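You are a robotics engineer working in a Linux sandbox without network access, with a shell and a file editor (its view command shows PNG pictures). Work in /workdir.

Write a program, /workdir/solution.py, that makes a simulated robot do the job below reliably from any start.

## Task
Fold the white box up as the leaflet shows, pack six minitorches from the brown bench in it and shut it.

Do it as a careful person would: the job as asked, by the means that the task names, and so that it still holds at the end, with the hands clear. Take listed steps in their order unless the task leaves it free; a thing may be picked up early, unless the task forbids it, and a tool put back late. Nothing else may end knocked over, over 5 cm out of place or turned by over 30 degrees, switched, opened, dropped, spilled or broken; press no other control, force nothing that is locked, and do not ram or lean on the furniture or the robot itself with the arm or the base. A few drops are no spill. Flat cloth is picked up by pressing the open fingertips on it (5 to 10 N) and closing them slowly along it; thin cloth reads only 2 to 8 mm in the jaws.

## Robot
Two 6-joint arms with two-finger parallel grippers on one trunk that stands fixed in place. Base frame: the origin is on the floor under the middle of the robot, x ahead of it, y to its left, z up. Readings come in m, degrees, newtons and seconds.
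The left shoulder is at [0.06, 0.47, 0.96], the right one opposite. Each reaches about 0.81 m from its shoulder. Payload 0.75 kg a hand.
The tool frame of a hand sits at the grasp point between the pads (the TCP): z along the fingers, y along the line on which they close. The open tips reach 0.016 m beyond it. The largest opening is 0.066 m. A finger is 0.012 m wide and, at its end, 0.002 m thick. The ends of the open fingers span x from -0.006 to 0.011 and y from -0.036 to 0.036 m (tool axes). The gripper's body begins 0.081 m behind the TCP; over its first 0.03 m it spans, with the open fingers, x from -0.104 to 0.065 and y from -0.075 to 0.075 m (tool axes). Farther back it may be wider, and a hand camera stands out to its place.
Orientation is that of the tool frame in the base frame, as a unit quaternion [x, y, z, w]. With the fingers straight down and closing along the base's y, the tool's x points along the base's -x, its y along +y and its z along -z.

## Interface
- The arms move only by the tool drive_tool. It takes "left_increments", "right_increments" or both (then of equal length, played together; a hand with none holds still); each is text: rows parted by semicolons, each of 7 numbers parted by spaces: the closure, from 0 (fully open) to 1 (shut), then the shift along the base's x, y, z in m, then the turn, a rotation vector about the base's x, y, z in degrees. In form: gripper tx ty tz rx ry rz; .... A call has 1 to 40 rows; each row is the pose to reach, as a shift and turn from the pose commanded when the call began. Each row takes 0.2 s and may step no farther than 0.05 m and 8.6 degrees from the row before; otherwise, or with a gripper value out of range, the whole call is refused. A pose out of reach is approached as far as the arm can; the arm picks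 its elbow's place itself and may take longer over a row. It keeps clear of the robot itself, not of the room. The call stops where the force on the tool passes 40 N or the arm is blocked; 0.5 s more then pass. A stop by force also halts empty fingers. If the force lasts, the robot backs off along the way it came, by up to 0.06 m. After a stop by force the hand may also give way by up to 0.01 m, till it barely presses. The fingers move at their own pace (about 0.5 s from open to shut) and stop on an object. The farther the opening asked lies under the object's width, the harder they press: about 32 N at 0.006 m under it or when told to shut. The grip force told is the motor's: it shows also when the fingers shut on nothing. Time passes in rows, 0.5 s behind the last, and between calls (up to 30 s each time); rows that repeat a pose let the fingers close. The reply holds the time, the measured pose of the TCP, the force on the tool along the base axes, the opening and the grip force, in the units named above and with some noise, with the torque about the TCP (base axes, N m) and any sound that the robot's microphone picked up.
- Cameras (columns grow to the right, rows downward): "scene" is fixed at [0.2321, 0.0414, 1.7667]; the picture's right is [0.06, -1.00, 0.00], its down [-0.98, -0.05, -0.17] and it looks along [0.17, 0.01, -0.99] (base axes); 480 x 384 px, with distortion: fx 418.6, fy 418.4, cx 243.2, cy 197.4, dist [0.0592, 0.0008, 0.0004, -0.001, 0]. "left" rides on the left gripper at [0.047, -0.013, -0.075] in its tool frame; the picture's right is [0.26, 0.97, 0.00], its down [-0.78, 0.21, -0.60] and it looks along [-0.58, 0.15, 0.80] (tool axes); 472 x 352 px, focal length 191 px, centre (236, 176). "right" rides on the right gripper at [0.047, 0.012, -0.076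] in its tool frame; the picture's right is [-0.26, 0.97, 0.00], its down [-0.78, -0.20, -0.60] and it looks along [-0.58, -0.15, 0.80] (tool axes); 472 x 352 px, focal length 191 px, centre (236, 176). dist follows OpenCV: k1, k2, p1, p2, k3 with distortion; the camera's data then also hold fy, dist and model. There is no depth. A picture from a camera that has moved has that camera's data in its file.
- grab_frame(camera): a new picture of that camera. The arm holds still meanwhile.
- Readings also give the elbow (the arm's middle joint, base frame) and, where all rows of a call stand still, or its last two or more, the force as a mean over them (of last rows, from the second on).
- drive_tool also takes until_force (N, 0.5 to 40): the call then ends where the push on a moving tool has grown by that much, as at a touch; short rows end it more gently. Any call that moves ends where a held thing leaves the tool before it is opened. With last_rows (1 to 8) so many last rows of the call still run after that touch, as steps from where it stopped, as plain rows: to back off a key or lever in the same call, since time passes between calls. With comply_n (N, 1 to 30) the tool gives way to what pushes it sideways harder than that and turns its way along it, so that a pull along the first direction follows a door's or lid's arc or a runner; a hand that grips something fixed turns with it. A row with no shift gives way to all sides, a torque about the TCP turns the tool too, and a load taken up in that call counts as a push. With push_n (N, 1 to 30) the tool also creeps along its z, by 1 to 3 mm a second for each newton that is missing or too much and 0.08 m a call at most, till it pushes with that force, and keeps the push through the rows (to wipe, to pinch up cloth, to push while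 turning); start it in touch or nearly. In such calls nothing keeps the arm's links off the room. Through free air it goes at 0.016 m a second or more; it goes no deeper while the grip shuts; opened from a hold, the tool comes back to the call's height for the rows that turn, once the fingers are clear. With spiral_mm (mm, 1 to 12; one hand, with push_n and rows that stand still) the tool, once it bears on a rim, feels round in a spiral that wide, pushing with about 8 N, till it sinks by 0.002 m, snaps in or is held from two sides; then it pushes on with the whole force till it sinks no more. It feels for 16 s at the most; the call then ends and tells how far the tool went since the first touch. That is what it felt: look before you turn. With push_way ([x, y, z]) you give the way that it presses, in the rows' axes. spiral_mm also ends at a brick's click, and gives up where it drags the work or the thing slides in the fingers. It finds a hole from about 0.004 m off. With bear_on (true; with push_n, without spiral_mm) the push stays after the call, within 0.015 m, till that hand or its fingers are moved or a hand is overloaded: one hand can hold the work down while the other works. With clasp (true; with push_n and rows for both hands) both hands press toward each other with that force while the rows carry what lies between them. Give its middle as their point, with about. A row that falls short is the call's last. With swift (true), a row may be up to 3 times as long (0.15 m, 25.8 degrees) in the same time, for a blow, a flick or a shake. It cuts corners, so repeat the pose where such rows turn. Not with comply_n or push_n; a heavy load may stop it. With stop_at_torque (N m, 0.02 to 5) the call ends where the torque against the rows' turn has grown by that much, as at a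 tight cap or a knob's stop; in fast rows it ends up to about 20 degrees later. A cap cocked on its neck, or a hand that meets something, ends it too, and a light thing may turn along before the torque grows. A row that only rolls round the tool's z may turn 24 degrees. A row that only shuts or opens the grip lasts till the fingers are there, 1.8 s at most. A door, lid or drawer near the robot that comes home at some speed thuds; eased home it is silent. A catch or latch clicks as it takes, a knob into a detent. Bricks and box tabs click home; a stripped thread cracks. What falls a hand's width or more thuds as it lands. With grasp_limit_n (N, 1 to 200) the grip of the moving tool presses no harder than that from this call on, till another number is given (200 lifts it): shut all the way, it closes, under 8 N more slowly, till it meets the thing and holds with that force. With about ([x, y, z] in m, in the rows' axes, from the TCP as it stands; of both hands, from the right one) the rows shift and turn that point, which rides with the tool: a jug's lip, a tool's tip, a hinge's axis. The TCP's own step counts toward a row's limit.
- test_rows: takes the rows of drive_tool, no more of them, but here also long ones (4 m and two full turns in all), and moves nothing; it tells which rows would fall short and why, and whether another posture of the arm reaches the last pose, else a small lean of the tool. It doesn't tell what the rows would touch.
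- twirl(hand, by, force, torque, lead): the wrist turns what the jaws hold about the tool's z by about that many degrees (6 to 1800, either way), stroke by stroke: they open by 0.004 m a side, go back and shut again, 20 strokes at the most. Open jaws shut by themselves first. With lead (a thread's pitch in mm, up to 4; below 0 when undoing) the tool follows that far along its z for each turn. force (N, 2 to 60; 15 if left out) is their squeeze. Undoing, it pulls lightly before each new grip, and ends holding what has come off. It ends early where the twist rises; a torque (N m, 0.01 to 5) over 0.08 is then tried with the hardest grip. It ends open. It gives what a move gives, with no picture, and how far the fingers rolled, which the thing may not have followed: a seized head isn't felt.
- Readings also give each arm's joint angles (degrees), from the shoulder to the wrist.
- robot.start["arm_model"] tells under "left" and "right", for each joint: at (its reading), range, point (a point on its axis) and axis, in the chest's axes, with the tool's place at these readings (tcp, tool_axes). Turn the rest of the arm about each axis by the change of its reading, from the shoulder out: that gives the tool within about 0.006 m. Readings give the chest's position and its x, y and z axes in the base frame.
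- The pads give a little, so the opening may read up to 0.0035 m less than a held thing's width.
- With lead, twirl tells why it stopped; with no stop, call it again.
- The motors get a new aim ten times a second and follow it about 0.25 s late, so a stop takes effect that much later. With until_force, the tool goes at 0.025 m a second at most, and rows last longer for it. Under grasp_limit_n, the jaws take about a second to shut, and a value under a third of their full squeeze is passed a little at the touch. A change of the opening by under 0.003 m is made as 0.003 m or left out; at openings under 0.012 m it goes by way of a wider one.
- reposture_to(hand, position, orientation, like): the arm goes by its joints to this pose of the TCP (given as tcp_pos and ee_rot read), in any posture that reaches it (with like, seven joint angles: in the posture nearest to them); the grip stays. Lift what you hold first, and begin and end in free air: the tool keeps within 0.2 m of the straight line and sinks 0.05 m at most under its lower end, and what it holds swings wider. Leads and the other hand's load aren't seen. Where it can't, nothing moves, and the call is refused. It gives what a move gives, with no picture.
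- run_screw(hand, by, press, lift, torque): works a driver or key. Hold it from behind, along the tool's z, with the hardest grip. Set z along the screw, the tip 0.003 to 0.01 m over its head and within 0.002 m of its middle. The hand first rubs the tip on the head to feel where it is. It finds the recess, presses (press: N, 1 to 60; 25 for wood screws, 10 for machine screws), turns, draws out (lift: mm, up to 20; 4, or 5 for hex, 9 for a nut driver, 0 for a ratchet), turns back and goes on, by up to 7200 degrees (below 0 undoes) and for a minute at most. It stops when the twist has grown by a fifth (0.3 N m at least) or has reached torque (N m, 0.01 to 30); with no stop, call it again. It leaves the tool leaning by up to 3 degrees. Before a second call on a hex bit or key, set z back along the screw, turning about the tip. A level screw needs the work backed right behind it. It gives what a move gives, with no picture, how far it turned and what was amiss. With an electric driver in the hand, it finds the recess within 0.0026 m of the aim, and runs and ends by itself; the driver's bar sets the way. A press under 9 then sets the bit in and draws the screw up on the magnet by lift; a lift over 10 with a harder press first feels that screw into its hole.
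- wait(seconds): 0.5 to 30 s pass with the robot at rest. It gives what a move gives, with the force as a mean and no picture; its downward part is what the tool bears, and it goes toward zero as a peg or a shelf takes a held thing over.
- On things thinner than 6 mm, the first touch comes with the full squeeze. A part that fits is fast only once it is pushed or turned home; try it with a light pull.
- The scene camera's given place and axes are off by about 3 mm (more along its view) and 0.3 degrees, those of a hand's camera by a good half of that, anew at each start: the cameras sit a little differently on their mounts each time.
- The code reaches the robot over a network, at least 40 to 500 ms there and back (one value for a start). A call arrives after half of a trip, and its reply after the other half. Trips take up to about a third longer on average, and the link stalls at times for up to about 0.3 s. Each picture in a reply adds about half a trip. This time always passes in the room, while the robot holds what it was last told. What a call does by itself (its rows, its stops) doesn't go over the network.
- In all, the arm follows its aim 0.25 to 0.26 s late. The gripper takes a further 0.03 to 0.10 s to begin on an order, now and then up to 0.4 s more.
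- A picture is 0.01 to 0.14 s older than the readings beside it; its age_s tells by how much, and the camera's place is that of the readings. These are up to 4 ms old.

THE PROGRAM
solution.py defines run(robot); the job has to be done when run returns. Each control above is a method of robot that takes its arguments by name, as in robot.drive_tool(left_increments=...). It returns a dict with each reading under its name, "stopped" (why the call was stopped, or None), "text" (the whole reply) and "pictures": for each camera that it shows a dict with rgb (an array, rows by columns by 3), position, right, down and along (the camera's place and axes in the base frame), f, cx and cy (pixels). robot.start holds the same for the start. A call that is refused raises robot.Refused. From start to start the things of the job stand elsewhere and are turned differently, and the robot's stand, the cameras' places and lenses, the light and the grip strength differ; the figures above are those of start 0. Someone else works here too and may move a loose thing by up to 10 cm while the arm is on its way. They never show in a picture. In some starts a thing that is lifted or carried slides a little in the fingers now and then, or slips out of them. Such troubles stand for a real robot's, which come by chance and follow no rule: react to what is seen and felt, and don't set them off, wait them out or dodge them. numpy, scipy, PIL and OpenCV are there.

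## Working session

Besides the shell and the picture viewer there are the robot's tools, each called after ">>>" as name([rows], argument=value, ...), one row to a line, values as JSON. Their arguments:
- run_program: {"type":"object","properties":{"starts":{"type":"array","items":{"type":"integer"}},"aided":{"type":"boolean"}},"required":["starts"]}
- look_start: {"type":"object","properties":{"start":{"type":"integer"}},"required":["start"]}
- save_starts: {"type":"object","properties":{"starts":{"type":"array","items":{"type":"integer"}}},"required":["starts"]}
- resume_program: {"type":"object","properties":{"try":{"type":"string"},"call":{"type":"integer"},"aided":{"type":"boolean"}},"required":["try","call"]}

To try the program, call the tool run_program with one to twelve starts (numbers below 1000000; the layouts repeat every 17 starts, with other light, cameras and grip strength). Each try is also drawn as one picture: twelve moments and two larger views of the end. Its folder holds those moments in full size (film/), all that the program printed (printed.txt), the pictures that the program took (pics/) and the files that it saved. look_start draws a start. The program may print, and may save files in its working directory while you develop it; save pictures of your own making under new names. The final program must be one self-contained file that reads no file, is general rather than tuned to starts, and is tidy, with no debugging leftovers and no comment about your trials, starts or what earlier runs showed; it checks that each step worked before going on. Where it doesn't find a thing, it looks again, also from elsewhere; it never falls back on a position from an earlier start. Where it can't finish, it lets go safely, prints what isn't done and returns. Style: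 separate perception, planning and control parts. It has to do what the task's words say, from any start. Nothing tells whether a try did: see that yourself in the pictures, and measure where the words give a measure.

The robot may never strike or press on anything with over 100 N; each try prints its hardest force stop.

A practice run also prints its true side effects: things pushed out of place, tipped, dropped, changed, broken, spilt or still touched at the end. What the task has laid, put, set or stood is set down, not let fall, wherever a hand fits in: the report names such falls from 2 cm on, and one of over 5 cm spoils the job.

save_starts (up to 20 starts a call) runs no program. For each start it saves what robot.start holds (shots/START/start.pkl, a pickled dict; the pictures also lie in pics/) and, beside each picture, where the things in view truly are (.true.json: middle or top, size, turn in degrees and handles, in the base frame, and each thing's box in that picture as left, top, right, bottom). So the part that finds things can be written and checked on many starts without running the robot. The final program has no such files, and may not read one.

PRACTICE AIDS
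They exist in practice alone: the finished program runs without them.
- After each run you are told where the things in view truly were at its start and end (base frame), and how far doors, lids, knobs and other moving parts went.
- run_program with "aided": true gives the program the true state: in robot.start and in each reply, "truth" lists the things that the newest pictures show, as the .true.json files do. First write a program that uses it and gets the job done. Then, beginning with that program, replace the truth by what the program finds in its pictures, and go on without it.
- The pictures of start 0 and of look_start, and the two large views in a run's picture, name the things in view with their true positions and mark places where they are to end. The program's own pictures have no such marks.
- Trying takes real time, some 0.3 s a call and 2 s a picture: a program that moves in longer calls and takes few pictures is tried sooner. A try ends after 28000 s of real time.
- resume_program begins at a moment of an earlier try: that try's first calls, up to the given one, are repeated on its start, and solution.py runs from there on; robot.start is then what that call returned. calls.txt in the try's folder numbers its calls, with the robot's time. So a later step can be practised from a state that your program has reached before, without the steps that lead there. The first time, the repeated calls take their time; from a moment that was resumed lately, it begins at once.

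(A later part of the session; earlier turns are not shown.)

```bash
cd /workdir && for s in 24 32; do echo == $s; awk '/STEP 7/,/STEP 8/' runs/067_start$s/trace.txt | cut -c1-240; done; echo; awk '/STEP 2/,/STEP 3/' runs/067_start24/trace.txt | cut -c1-240
```

```text
== 24
STEP 7 fold up the front wall 372s
  see#142 left ok 1.00 x1  d(-5 -3 -0) NS68 NFE76 NBE91/92 FS66/66 FFE76/78 FBE93/92
#143 380s took far side l[103  36  16] e[2 1 3] g1.8/25 F1 | 387 233 742 y0 t0 FFE78 NBE92 FS90 FBE92
#145 387s lifted l[82 35 89] e[0 1 0] g2.1/25 F-3 r[  21 -204   23] e[-1  1  1] g0.0/26 F4 | 376 232 782 y0 t19 NFE78 FFE78 FS92 FBE92
#148 395s raised l[104  36  15] e[3 1 1] g2.1/25 F19 r[  29 -153   56] e[-2  0  0] g0.0/26 F-8 | 343 123 741 y-1 t0 front36 NFE78 ridge8 inner7 FFE85 FS89 FBE92
#149 400s creased l[104  36  15] e[3 1 1] g2.1/25 F18 r[ -2 -98  88] e[ 2 -1  0] g0.0/26 F2 | 342 123 741 y-1 t0 front79 NFE84 ridge6 inner5 FFE89 FS90 FBE92
  see#154 left ok 0.93 x7 [0.91, 0.91, 0.93] d(-6 -2 -1) front23 ridge6 inner5 NS67/65 NFE76/78 NBE92/92 FS66/66 FFE76 FBE93/92
Not yet done: fold up the front wall.
  see#156 left ok 0.99 x0  d(-6 -2 -1) front23/38 ridge6/1 inner5/1 NS67 NFE76 NBE92/92 FS66/66 FFE76/78 FBE92/92
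#157 423s took far side l[103  -1  17] e[ 1 -1  3] g2.1/26 F0 | 335 121 742 y0 t0 front36 FFE84 NBE91 FS89 FBE92
  see#161 left ok 0.92 x4  d(-5 -2 -0) front27/36 ridge11/1 inner8/1 NS65/65 NFE75/78 NBE93/91 FS66 FFE76/78 FBE92/92
  see#163 left ok 0.99 x1  d(-4 -2 -0) front26/36 ridge11/1 inner8 NS65 NFE75 NBE93/91 FS66/66 FFE76/78 FBE92/92
#164 446s took far side l[103  35  16] e[2 0 3] g2.6/11 F-0 | 384 228 742 y0 t0 front36 FFE82 NBE91 FS87 FBE92
#166 453s lifted l[82 37 89] e[1 2 0] g2.6/11 F-3 r[  23 -205   22] e[1 0 0] g0.0/26 F6 | 374 229 780 y0 t20 front36 NFE78 FFE84 FS89 FBE92
#169 461s raised l[100  32  13] e[-2 -3 -1] g2.9/11 F15 r[  28 -149   59] e[-3  3  3] g0.0/26 F-7 | 338 119 741 y-1 t0 front47 NFE77 FFE86 FS90 FBE92
#170 466s creased l[99 32 10] e[-2 -3 -4] g2.3/10 F14 r[ -4 -97  88] e[-1 -1  1] g0.0/26 F2 | 337 120 741 y-1 t0 front82 NFE86 ridge4 inner3 FFE89 FS89 FBE92
  see#175 left ok 0.92 x6 [0.9, 0.92, 0.92] d(-6 -2 0) front21 ridge5 inner3/1 NS65/64 NFE75/78 NBE94/91 FS66/66 FFE76 FBE93/92
Not yet done: fold up the front wall.
  see#177 left ok 1.00 x0  d(-5 -2 0) front22/43 ridge5/1 inner3/1 NS65 NFE75 NBE94/91 FS66/66 FFE76/78 FBE93/92
#178 489s took far side l[103   0  16] e[1 0 3] g1.8/29 F-0 | 334 120 742 y0 t0 front41 FFE86 NBE91 FS89 FBE92
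  see#182 left ok 0.89 x5  d(-4 -3 0) front21/41 ridge17/1 inner15/1 NS64/64 NFE75/78 NBE95/91 FS67 FFE76/78 FBE93/92
  see#184 left ok 1.00 x1  d(-4 -2 0) front21/41 ridge17/1 inner14 NS64 NFE74 NBE95/91 FS67/66 FFE76/78 FBE93/92
#185 506s took far side l[104  36  16] e[2 1 2] g2.1/26 F0 | 388 229 742 y0 t0 front40 FFE86 NBE91 FS89 FBE92
#187 514s lifted l[82 36 89] e[0 1 0] g1.8/27 F-3 r[  21 -206   23] e[-1 -1  1] g0.0/26 F5 | 377 228 782 y1 t19 front40 NFE78 FFE88 FS92 FBE92
#190 521s raised l[99 33 15] e[-2 -2  1] g1.8/27 F22 r[  29 -149   59] e[-2  3  3] g0.0/26 F-7 | 336 119 741 y-1 t0 front47 NFE77 FFE86 FS89 FBE92
#191 526s creased l[99 33 15] e[-2 -2  1] g1.8/27 F22 r[ -3 -97  89] e[1 0 1] g0.0/26 F3 | 336 118 741 y-1 t0 front84 NFE87 ridge4 inner3 FFE89 FS89 FBE92
  see#196 left ok 0.86 x1 [0.85, 0.86, 0.86] d(-5 -2 0) front21 ridge6 inner4/1 NS64/64 NFE74/78 NBE95/91 FS66/66 FFE76 FBE93/92
Not yet done: fold up the front wall.
  see#198 left ok 1.00 x0  d(-5 -2 0) front21/46 ridge6/1 inner4/1 NS64 NFE74 NBE95/91 FS66/66 FFE76/78 FBE93/92
#199 549s took far side l[103   0  17] e[1 1 3] g1.8/33 F-0 | 333 117 742 y0 t0 front44 FFE86 NBE91 FS89 FBE92
  see#203 left ok 0.88 x6  d(-3 -2 -0) front18/44 ridge21/1 inner17/1 NS63/64 NFE74/78 NBE96/91 FS67 FFE75/78 FBE92/92
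  see#205 left ok 1.00 x0  d(-3 -2 -0) front18/44 ridge20/1 inner17 NS64 NFE74 NBE96/91 FS67/66 FFE75/78 FBE92/92
#206 572s took far side l[103  35  17] e[1 0 3] g2.1/18 F0 | 383 227 742 y0 t0 front42 FFE86 NBE91 FS89 FBE92
#208 579s lifted l[82 36 89] e[1 1 0] g2.1/17 F-4 r[  20 -205   24] e[-1  0  2] g0.0/26 F5 | 374 226 782 y0 t19 front42 NFE78 FFE87 FS91 FBE92
#211 587s raised l[99 31 15] e[-3 -4  2] g2.1/17 F20 r[  29 -149   60] e[-2  4  4] g0.0/26 F-7 | 335 117 741 y-1 t0 front48 NFE77 FFE86 FS89 FBE92
#212 592s creased l[99 31 15] e[-3 -4  1] g2.1/17 F20 r[ -3 -97  89] e[1 0 1] g0.0/26 F2 | 335 117 741 y-1 t0 front85 NFE87 ridge4 inner3 FFE89 FS89 FBE92
  see#217 left ok 0.84 x1 [0.84, 0.83, 0.82] d(-3 -1 -0) front42 ridge8 inner6/1 NS64/64 NFE74/78 NBE96/91 FS67/66 FFE75 FBE92/92
MARK 8 217
STEP 8 roll the inner wall in 605s
== 32
STEP 7 fold up the front wall 358s
  see#143 left ok 1.00 x2  d(2 -1 -1) NS67 NFE76 NBE92/91 FS67/67 FFE76/78 FBE93/91
#144 367s took far side l[103  36  15] e[1 1 1] g1.8/26 F-0 | 381 232 742 y1 t0 NBE91 FS90 FBE91 FFE78
#146 374s lifted l[82 36 88] e[ 0  1 -1] g2.1/26 F-2 r[  21 -206   22] e[-1 -1  0] g0.0/24 F6 | 371 232 782 y1 t19 NFE77 FS92 FBE91 FFE78
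#149 382s raised l[105  37  14] e[3 2 0] g2.1/26 F20 r[  31 -152   58] e[-1  1  2] g0.0/23 F-9 | 336 122 741 y0 t0 NFE77 front36 ridge8 inner7 FS89 FBE91 FFE85
#150 387s creased l[104  37  14] e[3 2 0] g2.1/26 F20 r[ -2 -98  88] e[ 1 -1  0] g0.0/24 F2 | 336 122 741 y-1 t0 NFE84 front78 ridge6 inner5 FS89 FBE91 FFE89
  see#155 left ok 0.90 x2 [0.88, 0.9, 0.82] d(1 -1 -0) front24 ridge7 inner4 NS65/64 NFE76/78 NBE94/91 FS67/67 FFE76 FBE93/91
Not yet done: fold up the front wall.
  see#157 left ok 0.99 x1  d(1 -0 -0) front24/39 ridge7/1 inner4/1 NS65 NFE76 NBE94/91 FS67/67 FFE76/78 FBE92/91
#158 410s took far side l[102   0  15] e[1 0 1] g2.1/26 F0 | 329 120 742 y0 t0 NBE91 front37 FS89 FBE91 FFE85
  see#162 left ok 0.93 x2  d(2 -1 -0) front27/37 ridge12/1 inner9/1 NS64/64 NFE76/77 NBE94/91 FS67 FFE76/78 FBE92/91
  see#164 left ok 1.00 x1  d(2 -1 -0) front27/37 ridge12/1 inner9 NS64 NFE75 NBE95/91 FS67/67 FFE76/78 FBE92/91
#165 427s took far side l[103  35  17] e[1 0 3] g2.1/18 F0 | 377 227 742 y0 t0 NBE91 front35 FS88 FBE91 FFE83
#167 434s lifted l[81 36 88] e[-1  1 -1] g2.1/18 F-4 r[  21 -204   22] e[-1  1  0] g0.0/23 F5 | 367 228 780 y0 t20 NFE77 front35 FS90 FBE91 FFE86
#170 442s raised l[100  32  16] e[-2 -3  2] g1.8/29 F22 r[  30 -149   60] e[-2  4  4] g0.0/24 F-8 | 331 117 741 y0 t0 NFE77 front48 FS90 FBE91 FFE87
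#171 446s creased l[100  32  16] e[-2 -3  2] g1.8/30 F22 r[ -3 -97  88] e[0 0 1] g0.0/24 F3 | 331 117 741 y0 t0 NFE87 front84 ridge4 inner3 FS90 FBE91 FFE89
  see#176 left ok 0.86 x1 [0.85, 0.86, 0.85] d(2 -0 -0) front22 ridge6 inner4/1 NS64/64 NFE75/78 NBE95/90 FS67/67 FFE76 FBE92/91
Not yet done: fold up the front wall.
  see#178 left ok 0.98 x0  d(2 -0 -0) front22/44 ridge6/1 inner4/1 NS64 NFE75 NBE95/90 FS67/67 FFE76/78 FBE92/91
#179 474s slack l[101  -1  16] e[-1 -1  2] g2.4/9 F-0 | 324 116 742 y0 t0 NBE90 front43 FS87 FBE91 FFE84
#180 476s took far side l[101  -1  16] e[-1 -1  2] g1.8/29 F-0 | 324 115 742 y0 t0 NBE90 front42 FS89 FBE91 FFE86
  see#184 left ok 0.92 x5  d(3 -0 -0) front21/42 ridge18/1 inner14/1 NS63/63 NFE75/77 NBE94/90 FS67 FFE76/78 FBE92/91
  see#186 left ok 0.99 x0  d(3 0 -0) front21/42 ridge17/1 inner14 NS63 NFE75 NBE94/90 FS67/67 FFE75/78 FBE92/91
#187 494s took far side l[103  36  16] e[1 1 2] g2.1/27 F0 | 378 227 741 y0 t0 NBE90 front40 FS89 FBE91 FFE85
#189 500s lifted l[81 36 89] e[-1  1  0] g1.8/28 F-3 r[  22 -204   22] e[0 1 0] g0.0/24 F4 | 368 227 782 y0 t20 NFE77 front40 FS91 FBE91 FFE88
#192 508s raised l[99 32 15] e[-2 -3  1] g1.8/27 F20 r[  29 -149   61] e[-2  4  5] g0.0/24 F-6 | 329 117 741 y-1 t0 NFE77 front48 FS90 FBE91 FFE87
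#193 513s creased l[99 32 15] e[-2 -3  1] g1.8/27 F20 r[ -4 -97  89] e[-1  0  1] g0.0/23 F2 | 329 117 741 y-1 t0 NFE87 front85 ridge4 inner3 FS90 FBE91 FFE89
  see#198 left ok 0.82 x1 [0.81, 0.82, 0.81] d(2 -0 -1) front20 ridge6 inner4/1 NS63/63 NFE75/78 NBE94/90 FS67/67 FFE76 FBE92/91
Not yet done: fold up the front wall.
  see#200 left ok 0.99 x0  d(2 0 -1) front21/46 ridge6/1 inner4/1 NS63 NFE75 NBE94/90 FS67/67 FFE76/78 FBE92/91
#201 542s slack l[102   1  15] e[1 1 2] g2.8/9 F0 | 324 116 742 y0 t0 NBE90 front44 FS86 FBE91 FFE83
#202 544s took far side l[102   0  15] e[1 0 2] g2.1/21 F0 | 325 115 742 y0 t0 NBE90 front43 FS89 FBE91 FFE86
  see#206 left ok 0.90 x7  d(3 -0 0) front17/43 ridge20/1 inner17/1 NS62/63 NFE74/77 NBE93/90 FS67 FFE75/78 FBE92/91
  see#208 left ok 0.99 x2  d(4 0 -0) front17/43 ridge20/1 inner17 NS62 NFE74 NBE94/90 FS68/67 FFE75/78 FBE92/91
#209 561s took far side l[102  35  15] e[0 0 1] g1.8/30 F1 | 378 224 742 y0 t0 NBE90 front42 FS89 FBE91 FFE86
#211 568s lifted l[80 36 89] e[-1  1  0] g1.8/30 F-4 r[  19 -205   23] e[-3  0  1] g0.0/24 F5 | 368 223 782 y0 t20 NFE77 front42 FS91 FBE91 FFE88
#214 576s raised l[98 31 14] e[-3 -4  0] g1.8/30 F19 r[  29 -149   60] e[-2  3  4] g0.0/24 F-8 | 328 115 741 y-1 t0 NFE77 front48 FS90 FBE91 FFE87
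#215 580s creased l[98 31 14] e[-3 -4  0] g1.8/30 F20 r[ -4 -97  88] e[ 0 -1  1] g0.0/24 F3 | 328 115 741 y-1 t0 NFE87 front85 ridge3 inner3 FS90 FBE91 FFE89
  see#220 left ok 0.88 x1 [0.88, 0.88, 0.87] d(4 1 -0) front41 ridge7 inner5/1 NS62/63 NFE74/78 NBE94/90 FS67/67 FFE75 FBE92/91
MARK 8 220
STEP 8 roll the inner wall in 594s

STEP 2 fold in the far back ear 178s
  see#81 right BAD 0.31 x19  d(-4 -3 -1) NS66/66 FS65/66
  see#81 right BAD 0.24 x2  d(-4 -3 -1) NS66/66 FS65/66
  see#82 right BAD 0.22 x2  d(-4 -3 -1) NS66/66 FS65/66
  see#82 right BAD 0.22 x2  d(-4 -3 -1) NS66/66 FS65/66
A mishap (fold in the far back ear): the box is not where it was.
  see#85 left ok 0.97 x0  d(-5 -3 -1) NS66/66 FS66/66
  see#87 right BAD 0.36 x21  d(-5 -3 -1) NS66/66 FS66/66
  see#87 right BAD 0.20 x2  d(-5 -3 -1) NS66/66 FS66/66
  see#88 right BAD 0.20 x2  d(-5 -3 -1) NS66/66 FS66/66
  see#88 right BAD 0.18 x2  d(-5 -3 -1) NS66/66 FS66/66
#89 205s held r[ -62 -173    3] e[-2 -1 -3] g0.0/26 F15 | 386 233 742 y0 t0 NS66 FS66
  see#91 left ok 0.99 x1  d(-4 -2 -1) NS66 FS65/66
#92 214s took far back ear l[103 124  31] e[1 1 1] g2.1/19 F1 r[ -63 -173    3] e[-2 -1 -3] g0.0/26 F15 | 387 232 742 y-1 t0 FS89
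#94 224s bent l[89 44 31] e[-2  0  1] g2.6/20 F4 r[ -63 -173    3] e[-2 -1 -3] g0.0/25 F15 | 386 233 742 y0 t0 FS87 FBE161
  see#99 left ok 0.96 x1  d(-4 -2 -1) NS66/66 FS66 FBE92/92
MARK 3 99
STEP 3 fold in the far front ear 238s
```

```bash
cd /workdir && cat exp/pics.py exp/ovl.py exp/off.py && python3 exp/pics.py 2 067_start22:319 067_start22:335 067_start22:383 067_start24:81
```

```text
# pics.py zoom run:call[:x,y,w,h] ...  with found torches drawn
exec(open('/workdir/exp/off.py').read())
def pic(run,call):
    d=glob.glob('/workdir/runs/%s*/'%run)[0]; L=pickle.load(open(d+'log.pkl','rb'))
    t=open(d+'trace.txt').read().split('MARK ')[1].split(); n=int(t[1]) if t[0]!='0' else 0
    for l in L:
        if l[0] in('note','start'): continue
        n+=1
        if n==call: return View(l[1]['camera'],l[2]['pictures'][l[1]['camera']]),l[2]
if __name__=='__main__':
    Z=float(sys.argv[1]); o=[]
    for a in sys.argv[2:]:
        run,call,*crop=a.split(':'); v,r=pic(run,int(call)); im=np.uint8(v.rgb[:352,:472,::-1])
        if crop: x,y,w,h=map(int,crop[0].split(',')); im=im[y:y+h,x:x+w]
        im=cv2.resize(im,None,fx=Z,fy=Z,interpolation=cv2.INTER_CUBIC); cv2.putText(im,a,(5,15),0,0.5,(0,255,255),1); o.append(im)
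    while len(o)%2 and len(o)>1: o.append(o[0]*0)
    cv2.imwrite('/workdir/v/a.png',np.vstack([np.hstack(o[k:k+2]) for k in range(0,len(o),2)]))
exec(open('/workdir/exp/off.py').read())
# ovl.py zoom run:call[:k] ...   overlay of the outline after observe (or as believed if it is rejected)
def overlay(spec,zoom):
    run,call,*k=spec.split(':'); n,v,B,q,gaps,truth,tbox=[l for l in looks(run) if l[0]==int(call)][int(k[0]) if k else 0]
    ok=B.observe(v,q,gaps); c=B.camera(v,q)
    scr=[b for b in B.screens(q,gaps) if b[0].distance(carry(inverse(b[1]),c[:3,3]))>0]
    _,_,px,nm,bl=box_outline(v,c,B.frames(),scr); f=v.steps(px,nm,4,pallor,card_ends)
    im=cv2.resize(np.uint8(v.rgb[...,::-1]),None,fx=zoom,fy=zoom,interpolation=cv2.INTER_CUBIC)
    for p,g in zip(px,f): cv2.circle(im,tuple(np.int32(p*zoom)),int(zoom//2+1),(0,0,255) if np.isnan(g) else (0,200,0) if abs(g)<1.2 else (255,0,0),-1)
    cv2.putText(im,'%s %s %.2f'%(spec,ok,B.last[0]),(5,20),0,0.6,(0,255,255),2)
    return cv2.resize(im,(int(472*zoom),int(352*zoom)))
if __name__=='__main__':
    o=[overlay(a,float(sys.argv[1])) for a in sys.argv[2:]]
    while len(o)%2 and len(o)>1: o.append(o[0]*0)
    cv2.imwrite('/workdir/v/a.png',np.vstack([np.hstack(o[k:k+2]) for k in range(0,len(o),2)]))
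import glob,pickle,sys,copy
for f in sorted(glob.glob('/workdir/src/[a-f]_*.py')): exec(open(f).read())
def looks(run):
    """(ncalls, View, Belief, q, gaps, truth, tbox) for each observe of a run"""
    log=pickle.load(open(glob.glob('/workdir/runs/%s*/log.pkl'%run)[0],'rb'))
    st=pickle.load(open('/workdir/shots/0/start.pkl','rb')) if 'arm_model' not in log[0][2] else log[0][2]
    pics={}; out=[]
    for kind,k,r in log:
        if kind=='grab_frame': pics.update(r['pictures'])
        if kind=='note' and r[0]=='belief':
            _,cam,d,q,gaps,n,truth,tbox=r
            B=Belief({h:Chain(h,st) for h in HANDS}); B.__dict__.update(copy.deepcopy(d))
            out.append((n,View(cam,pics[cam]),B,q,gaps,truth,tbox))
    return out
def rig_at(run,name):
    d,*_=pickle.load(open(glob.glob('/workdir/runs/%s*/mark_%s.pkl'%(run,name))[0],'rb'))
    def make(c,d): o=c.__new__(c); o.__dict__.update(d); return o
    arms={h:make(Arm,a|{'chain':make(Chain,a['chain'])}) for h,a in d['arms'].items()}
    return make(Rig,d|{'arms':arms,'belief':make(Belief,d['belief']|{'chains':{h:a.chain for h,a in arms.items()}})})
np.set_printoptions(precision=2,suppress=True,linewidth=200)
```

View /workdir/v/a.png

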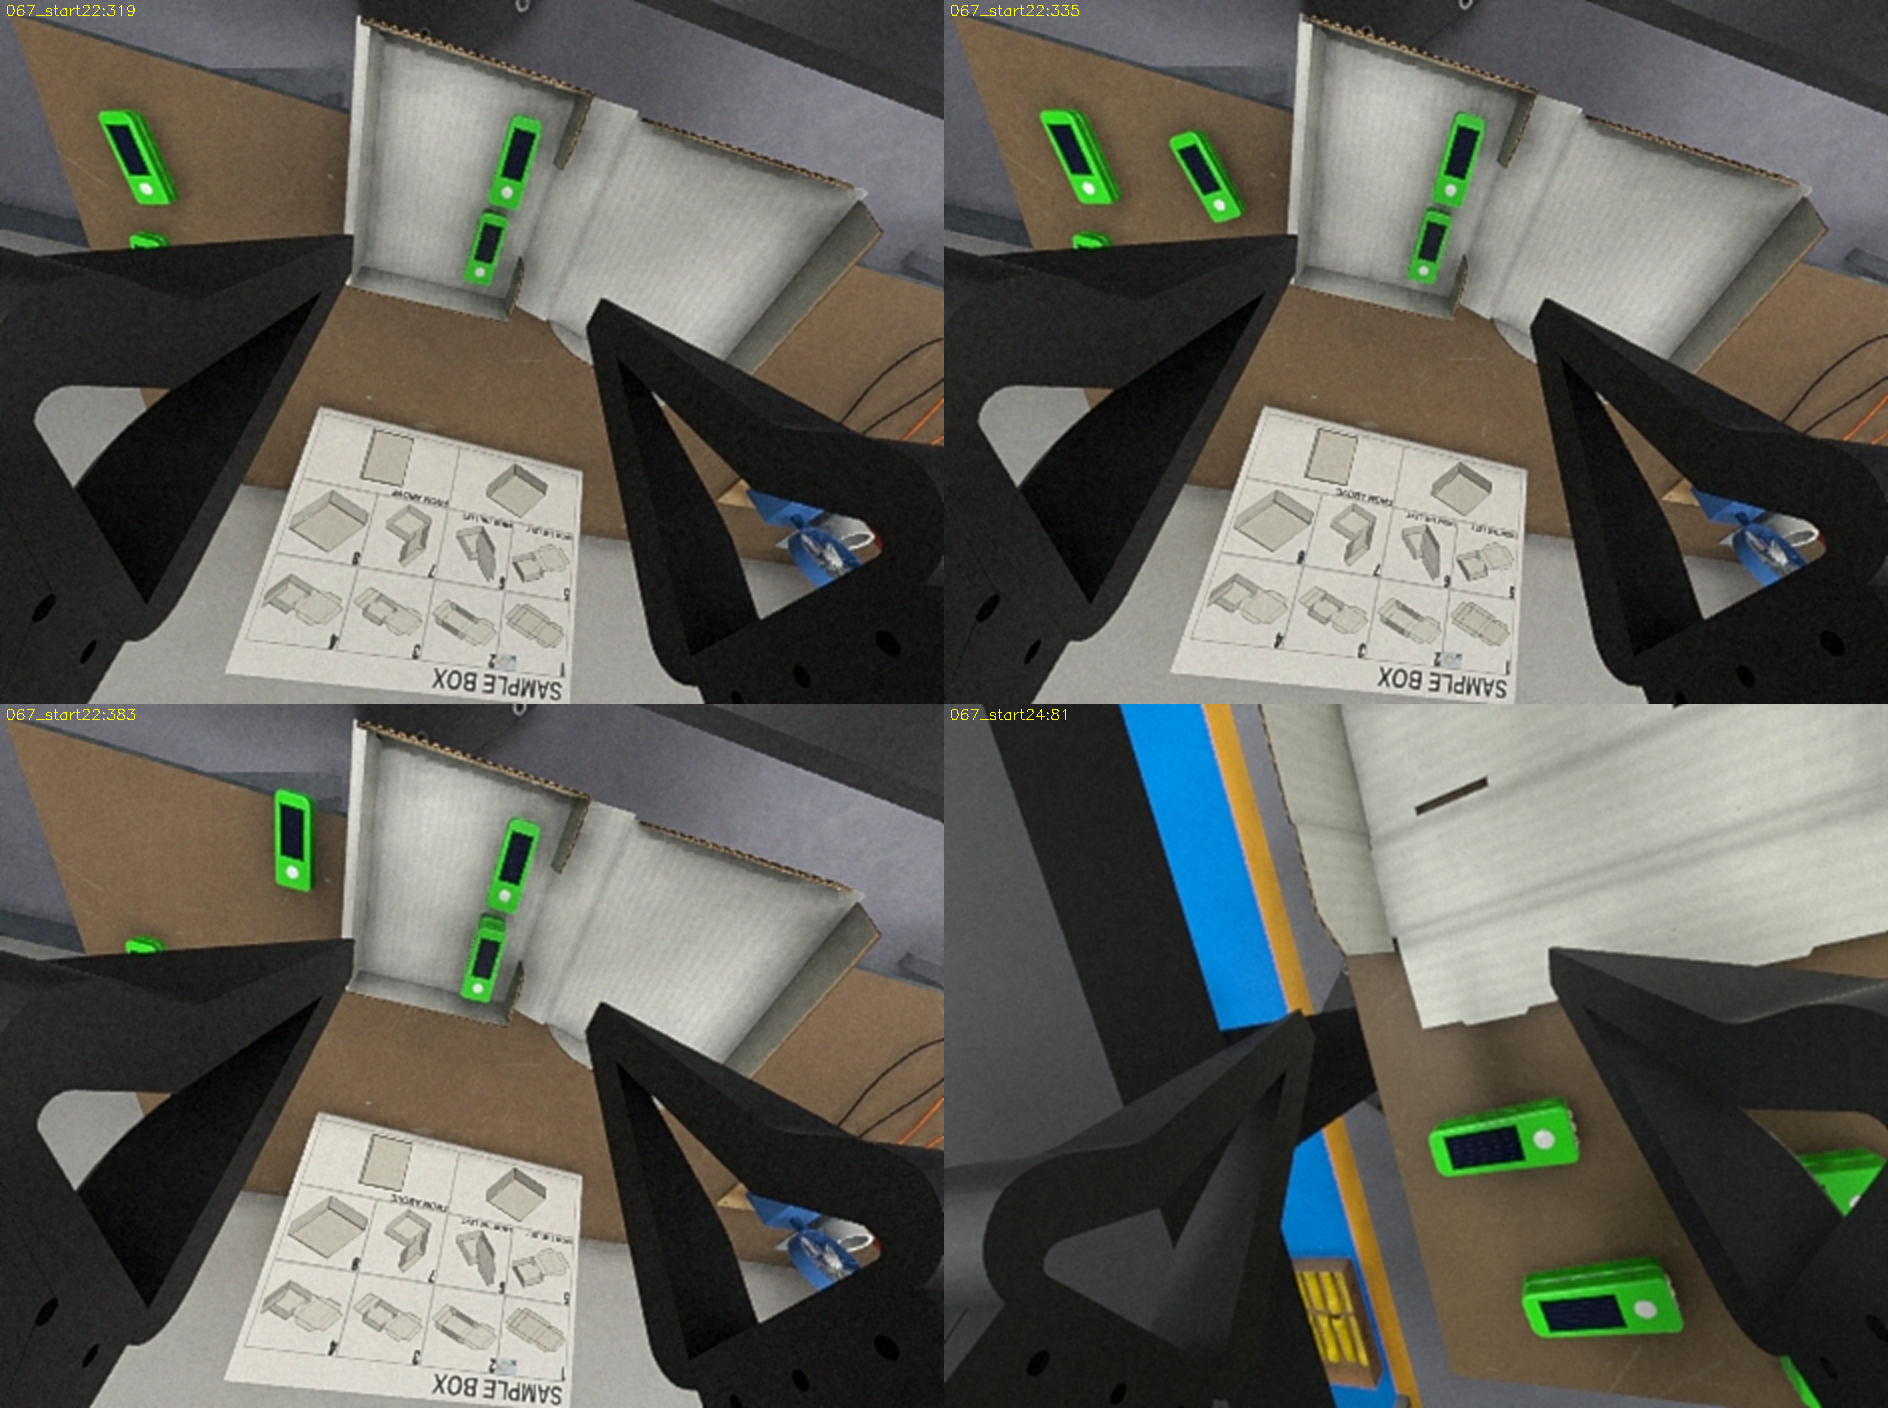

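```bash
cd /workdir && python3 exp/ovl.py 2 067_start22:335 067_start22:337 067_start24:81 067_start24:154
```

```text
(no output)
```

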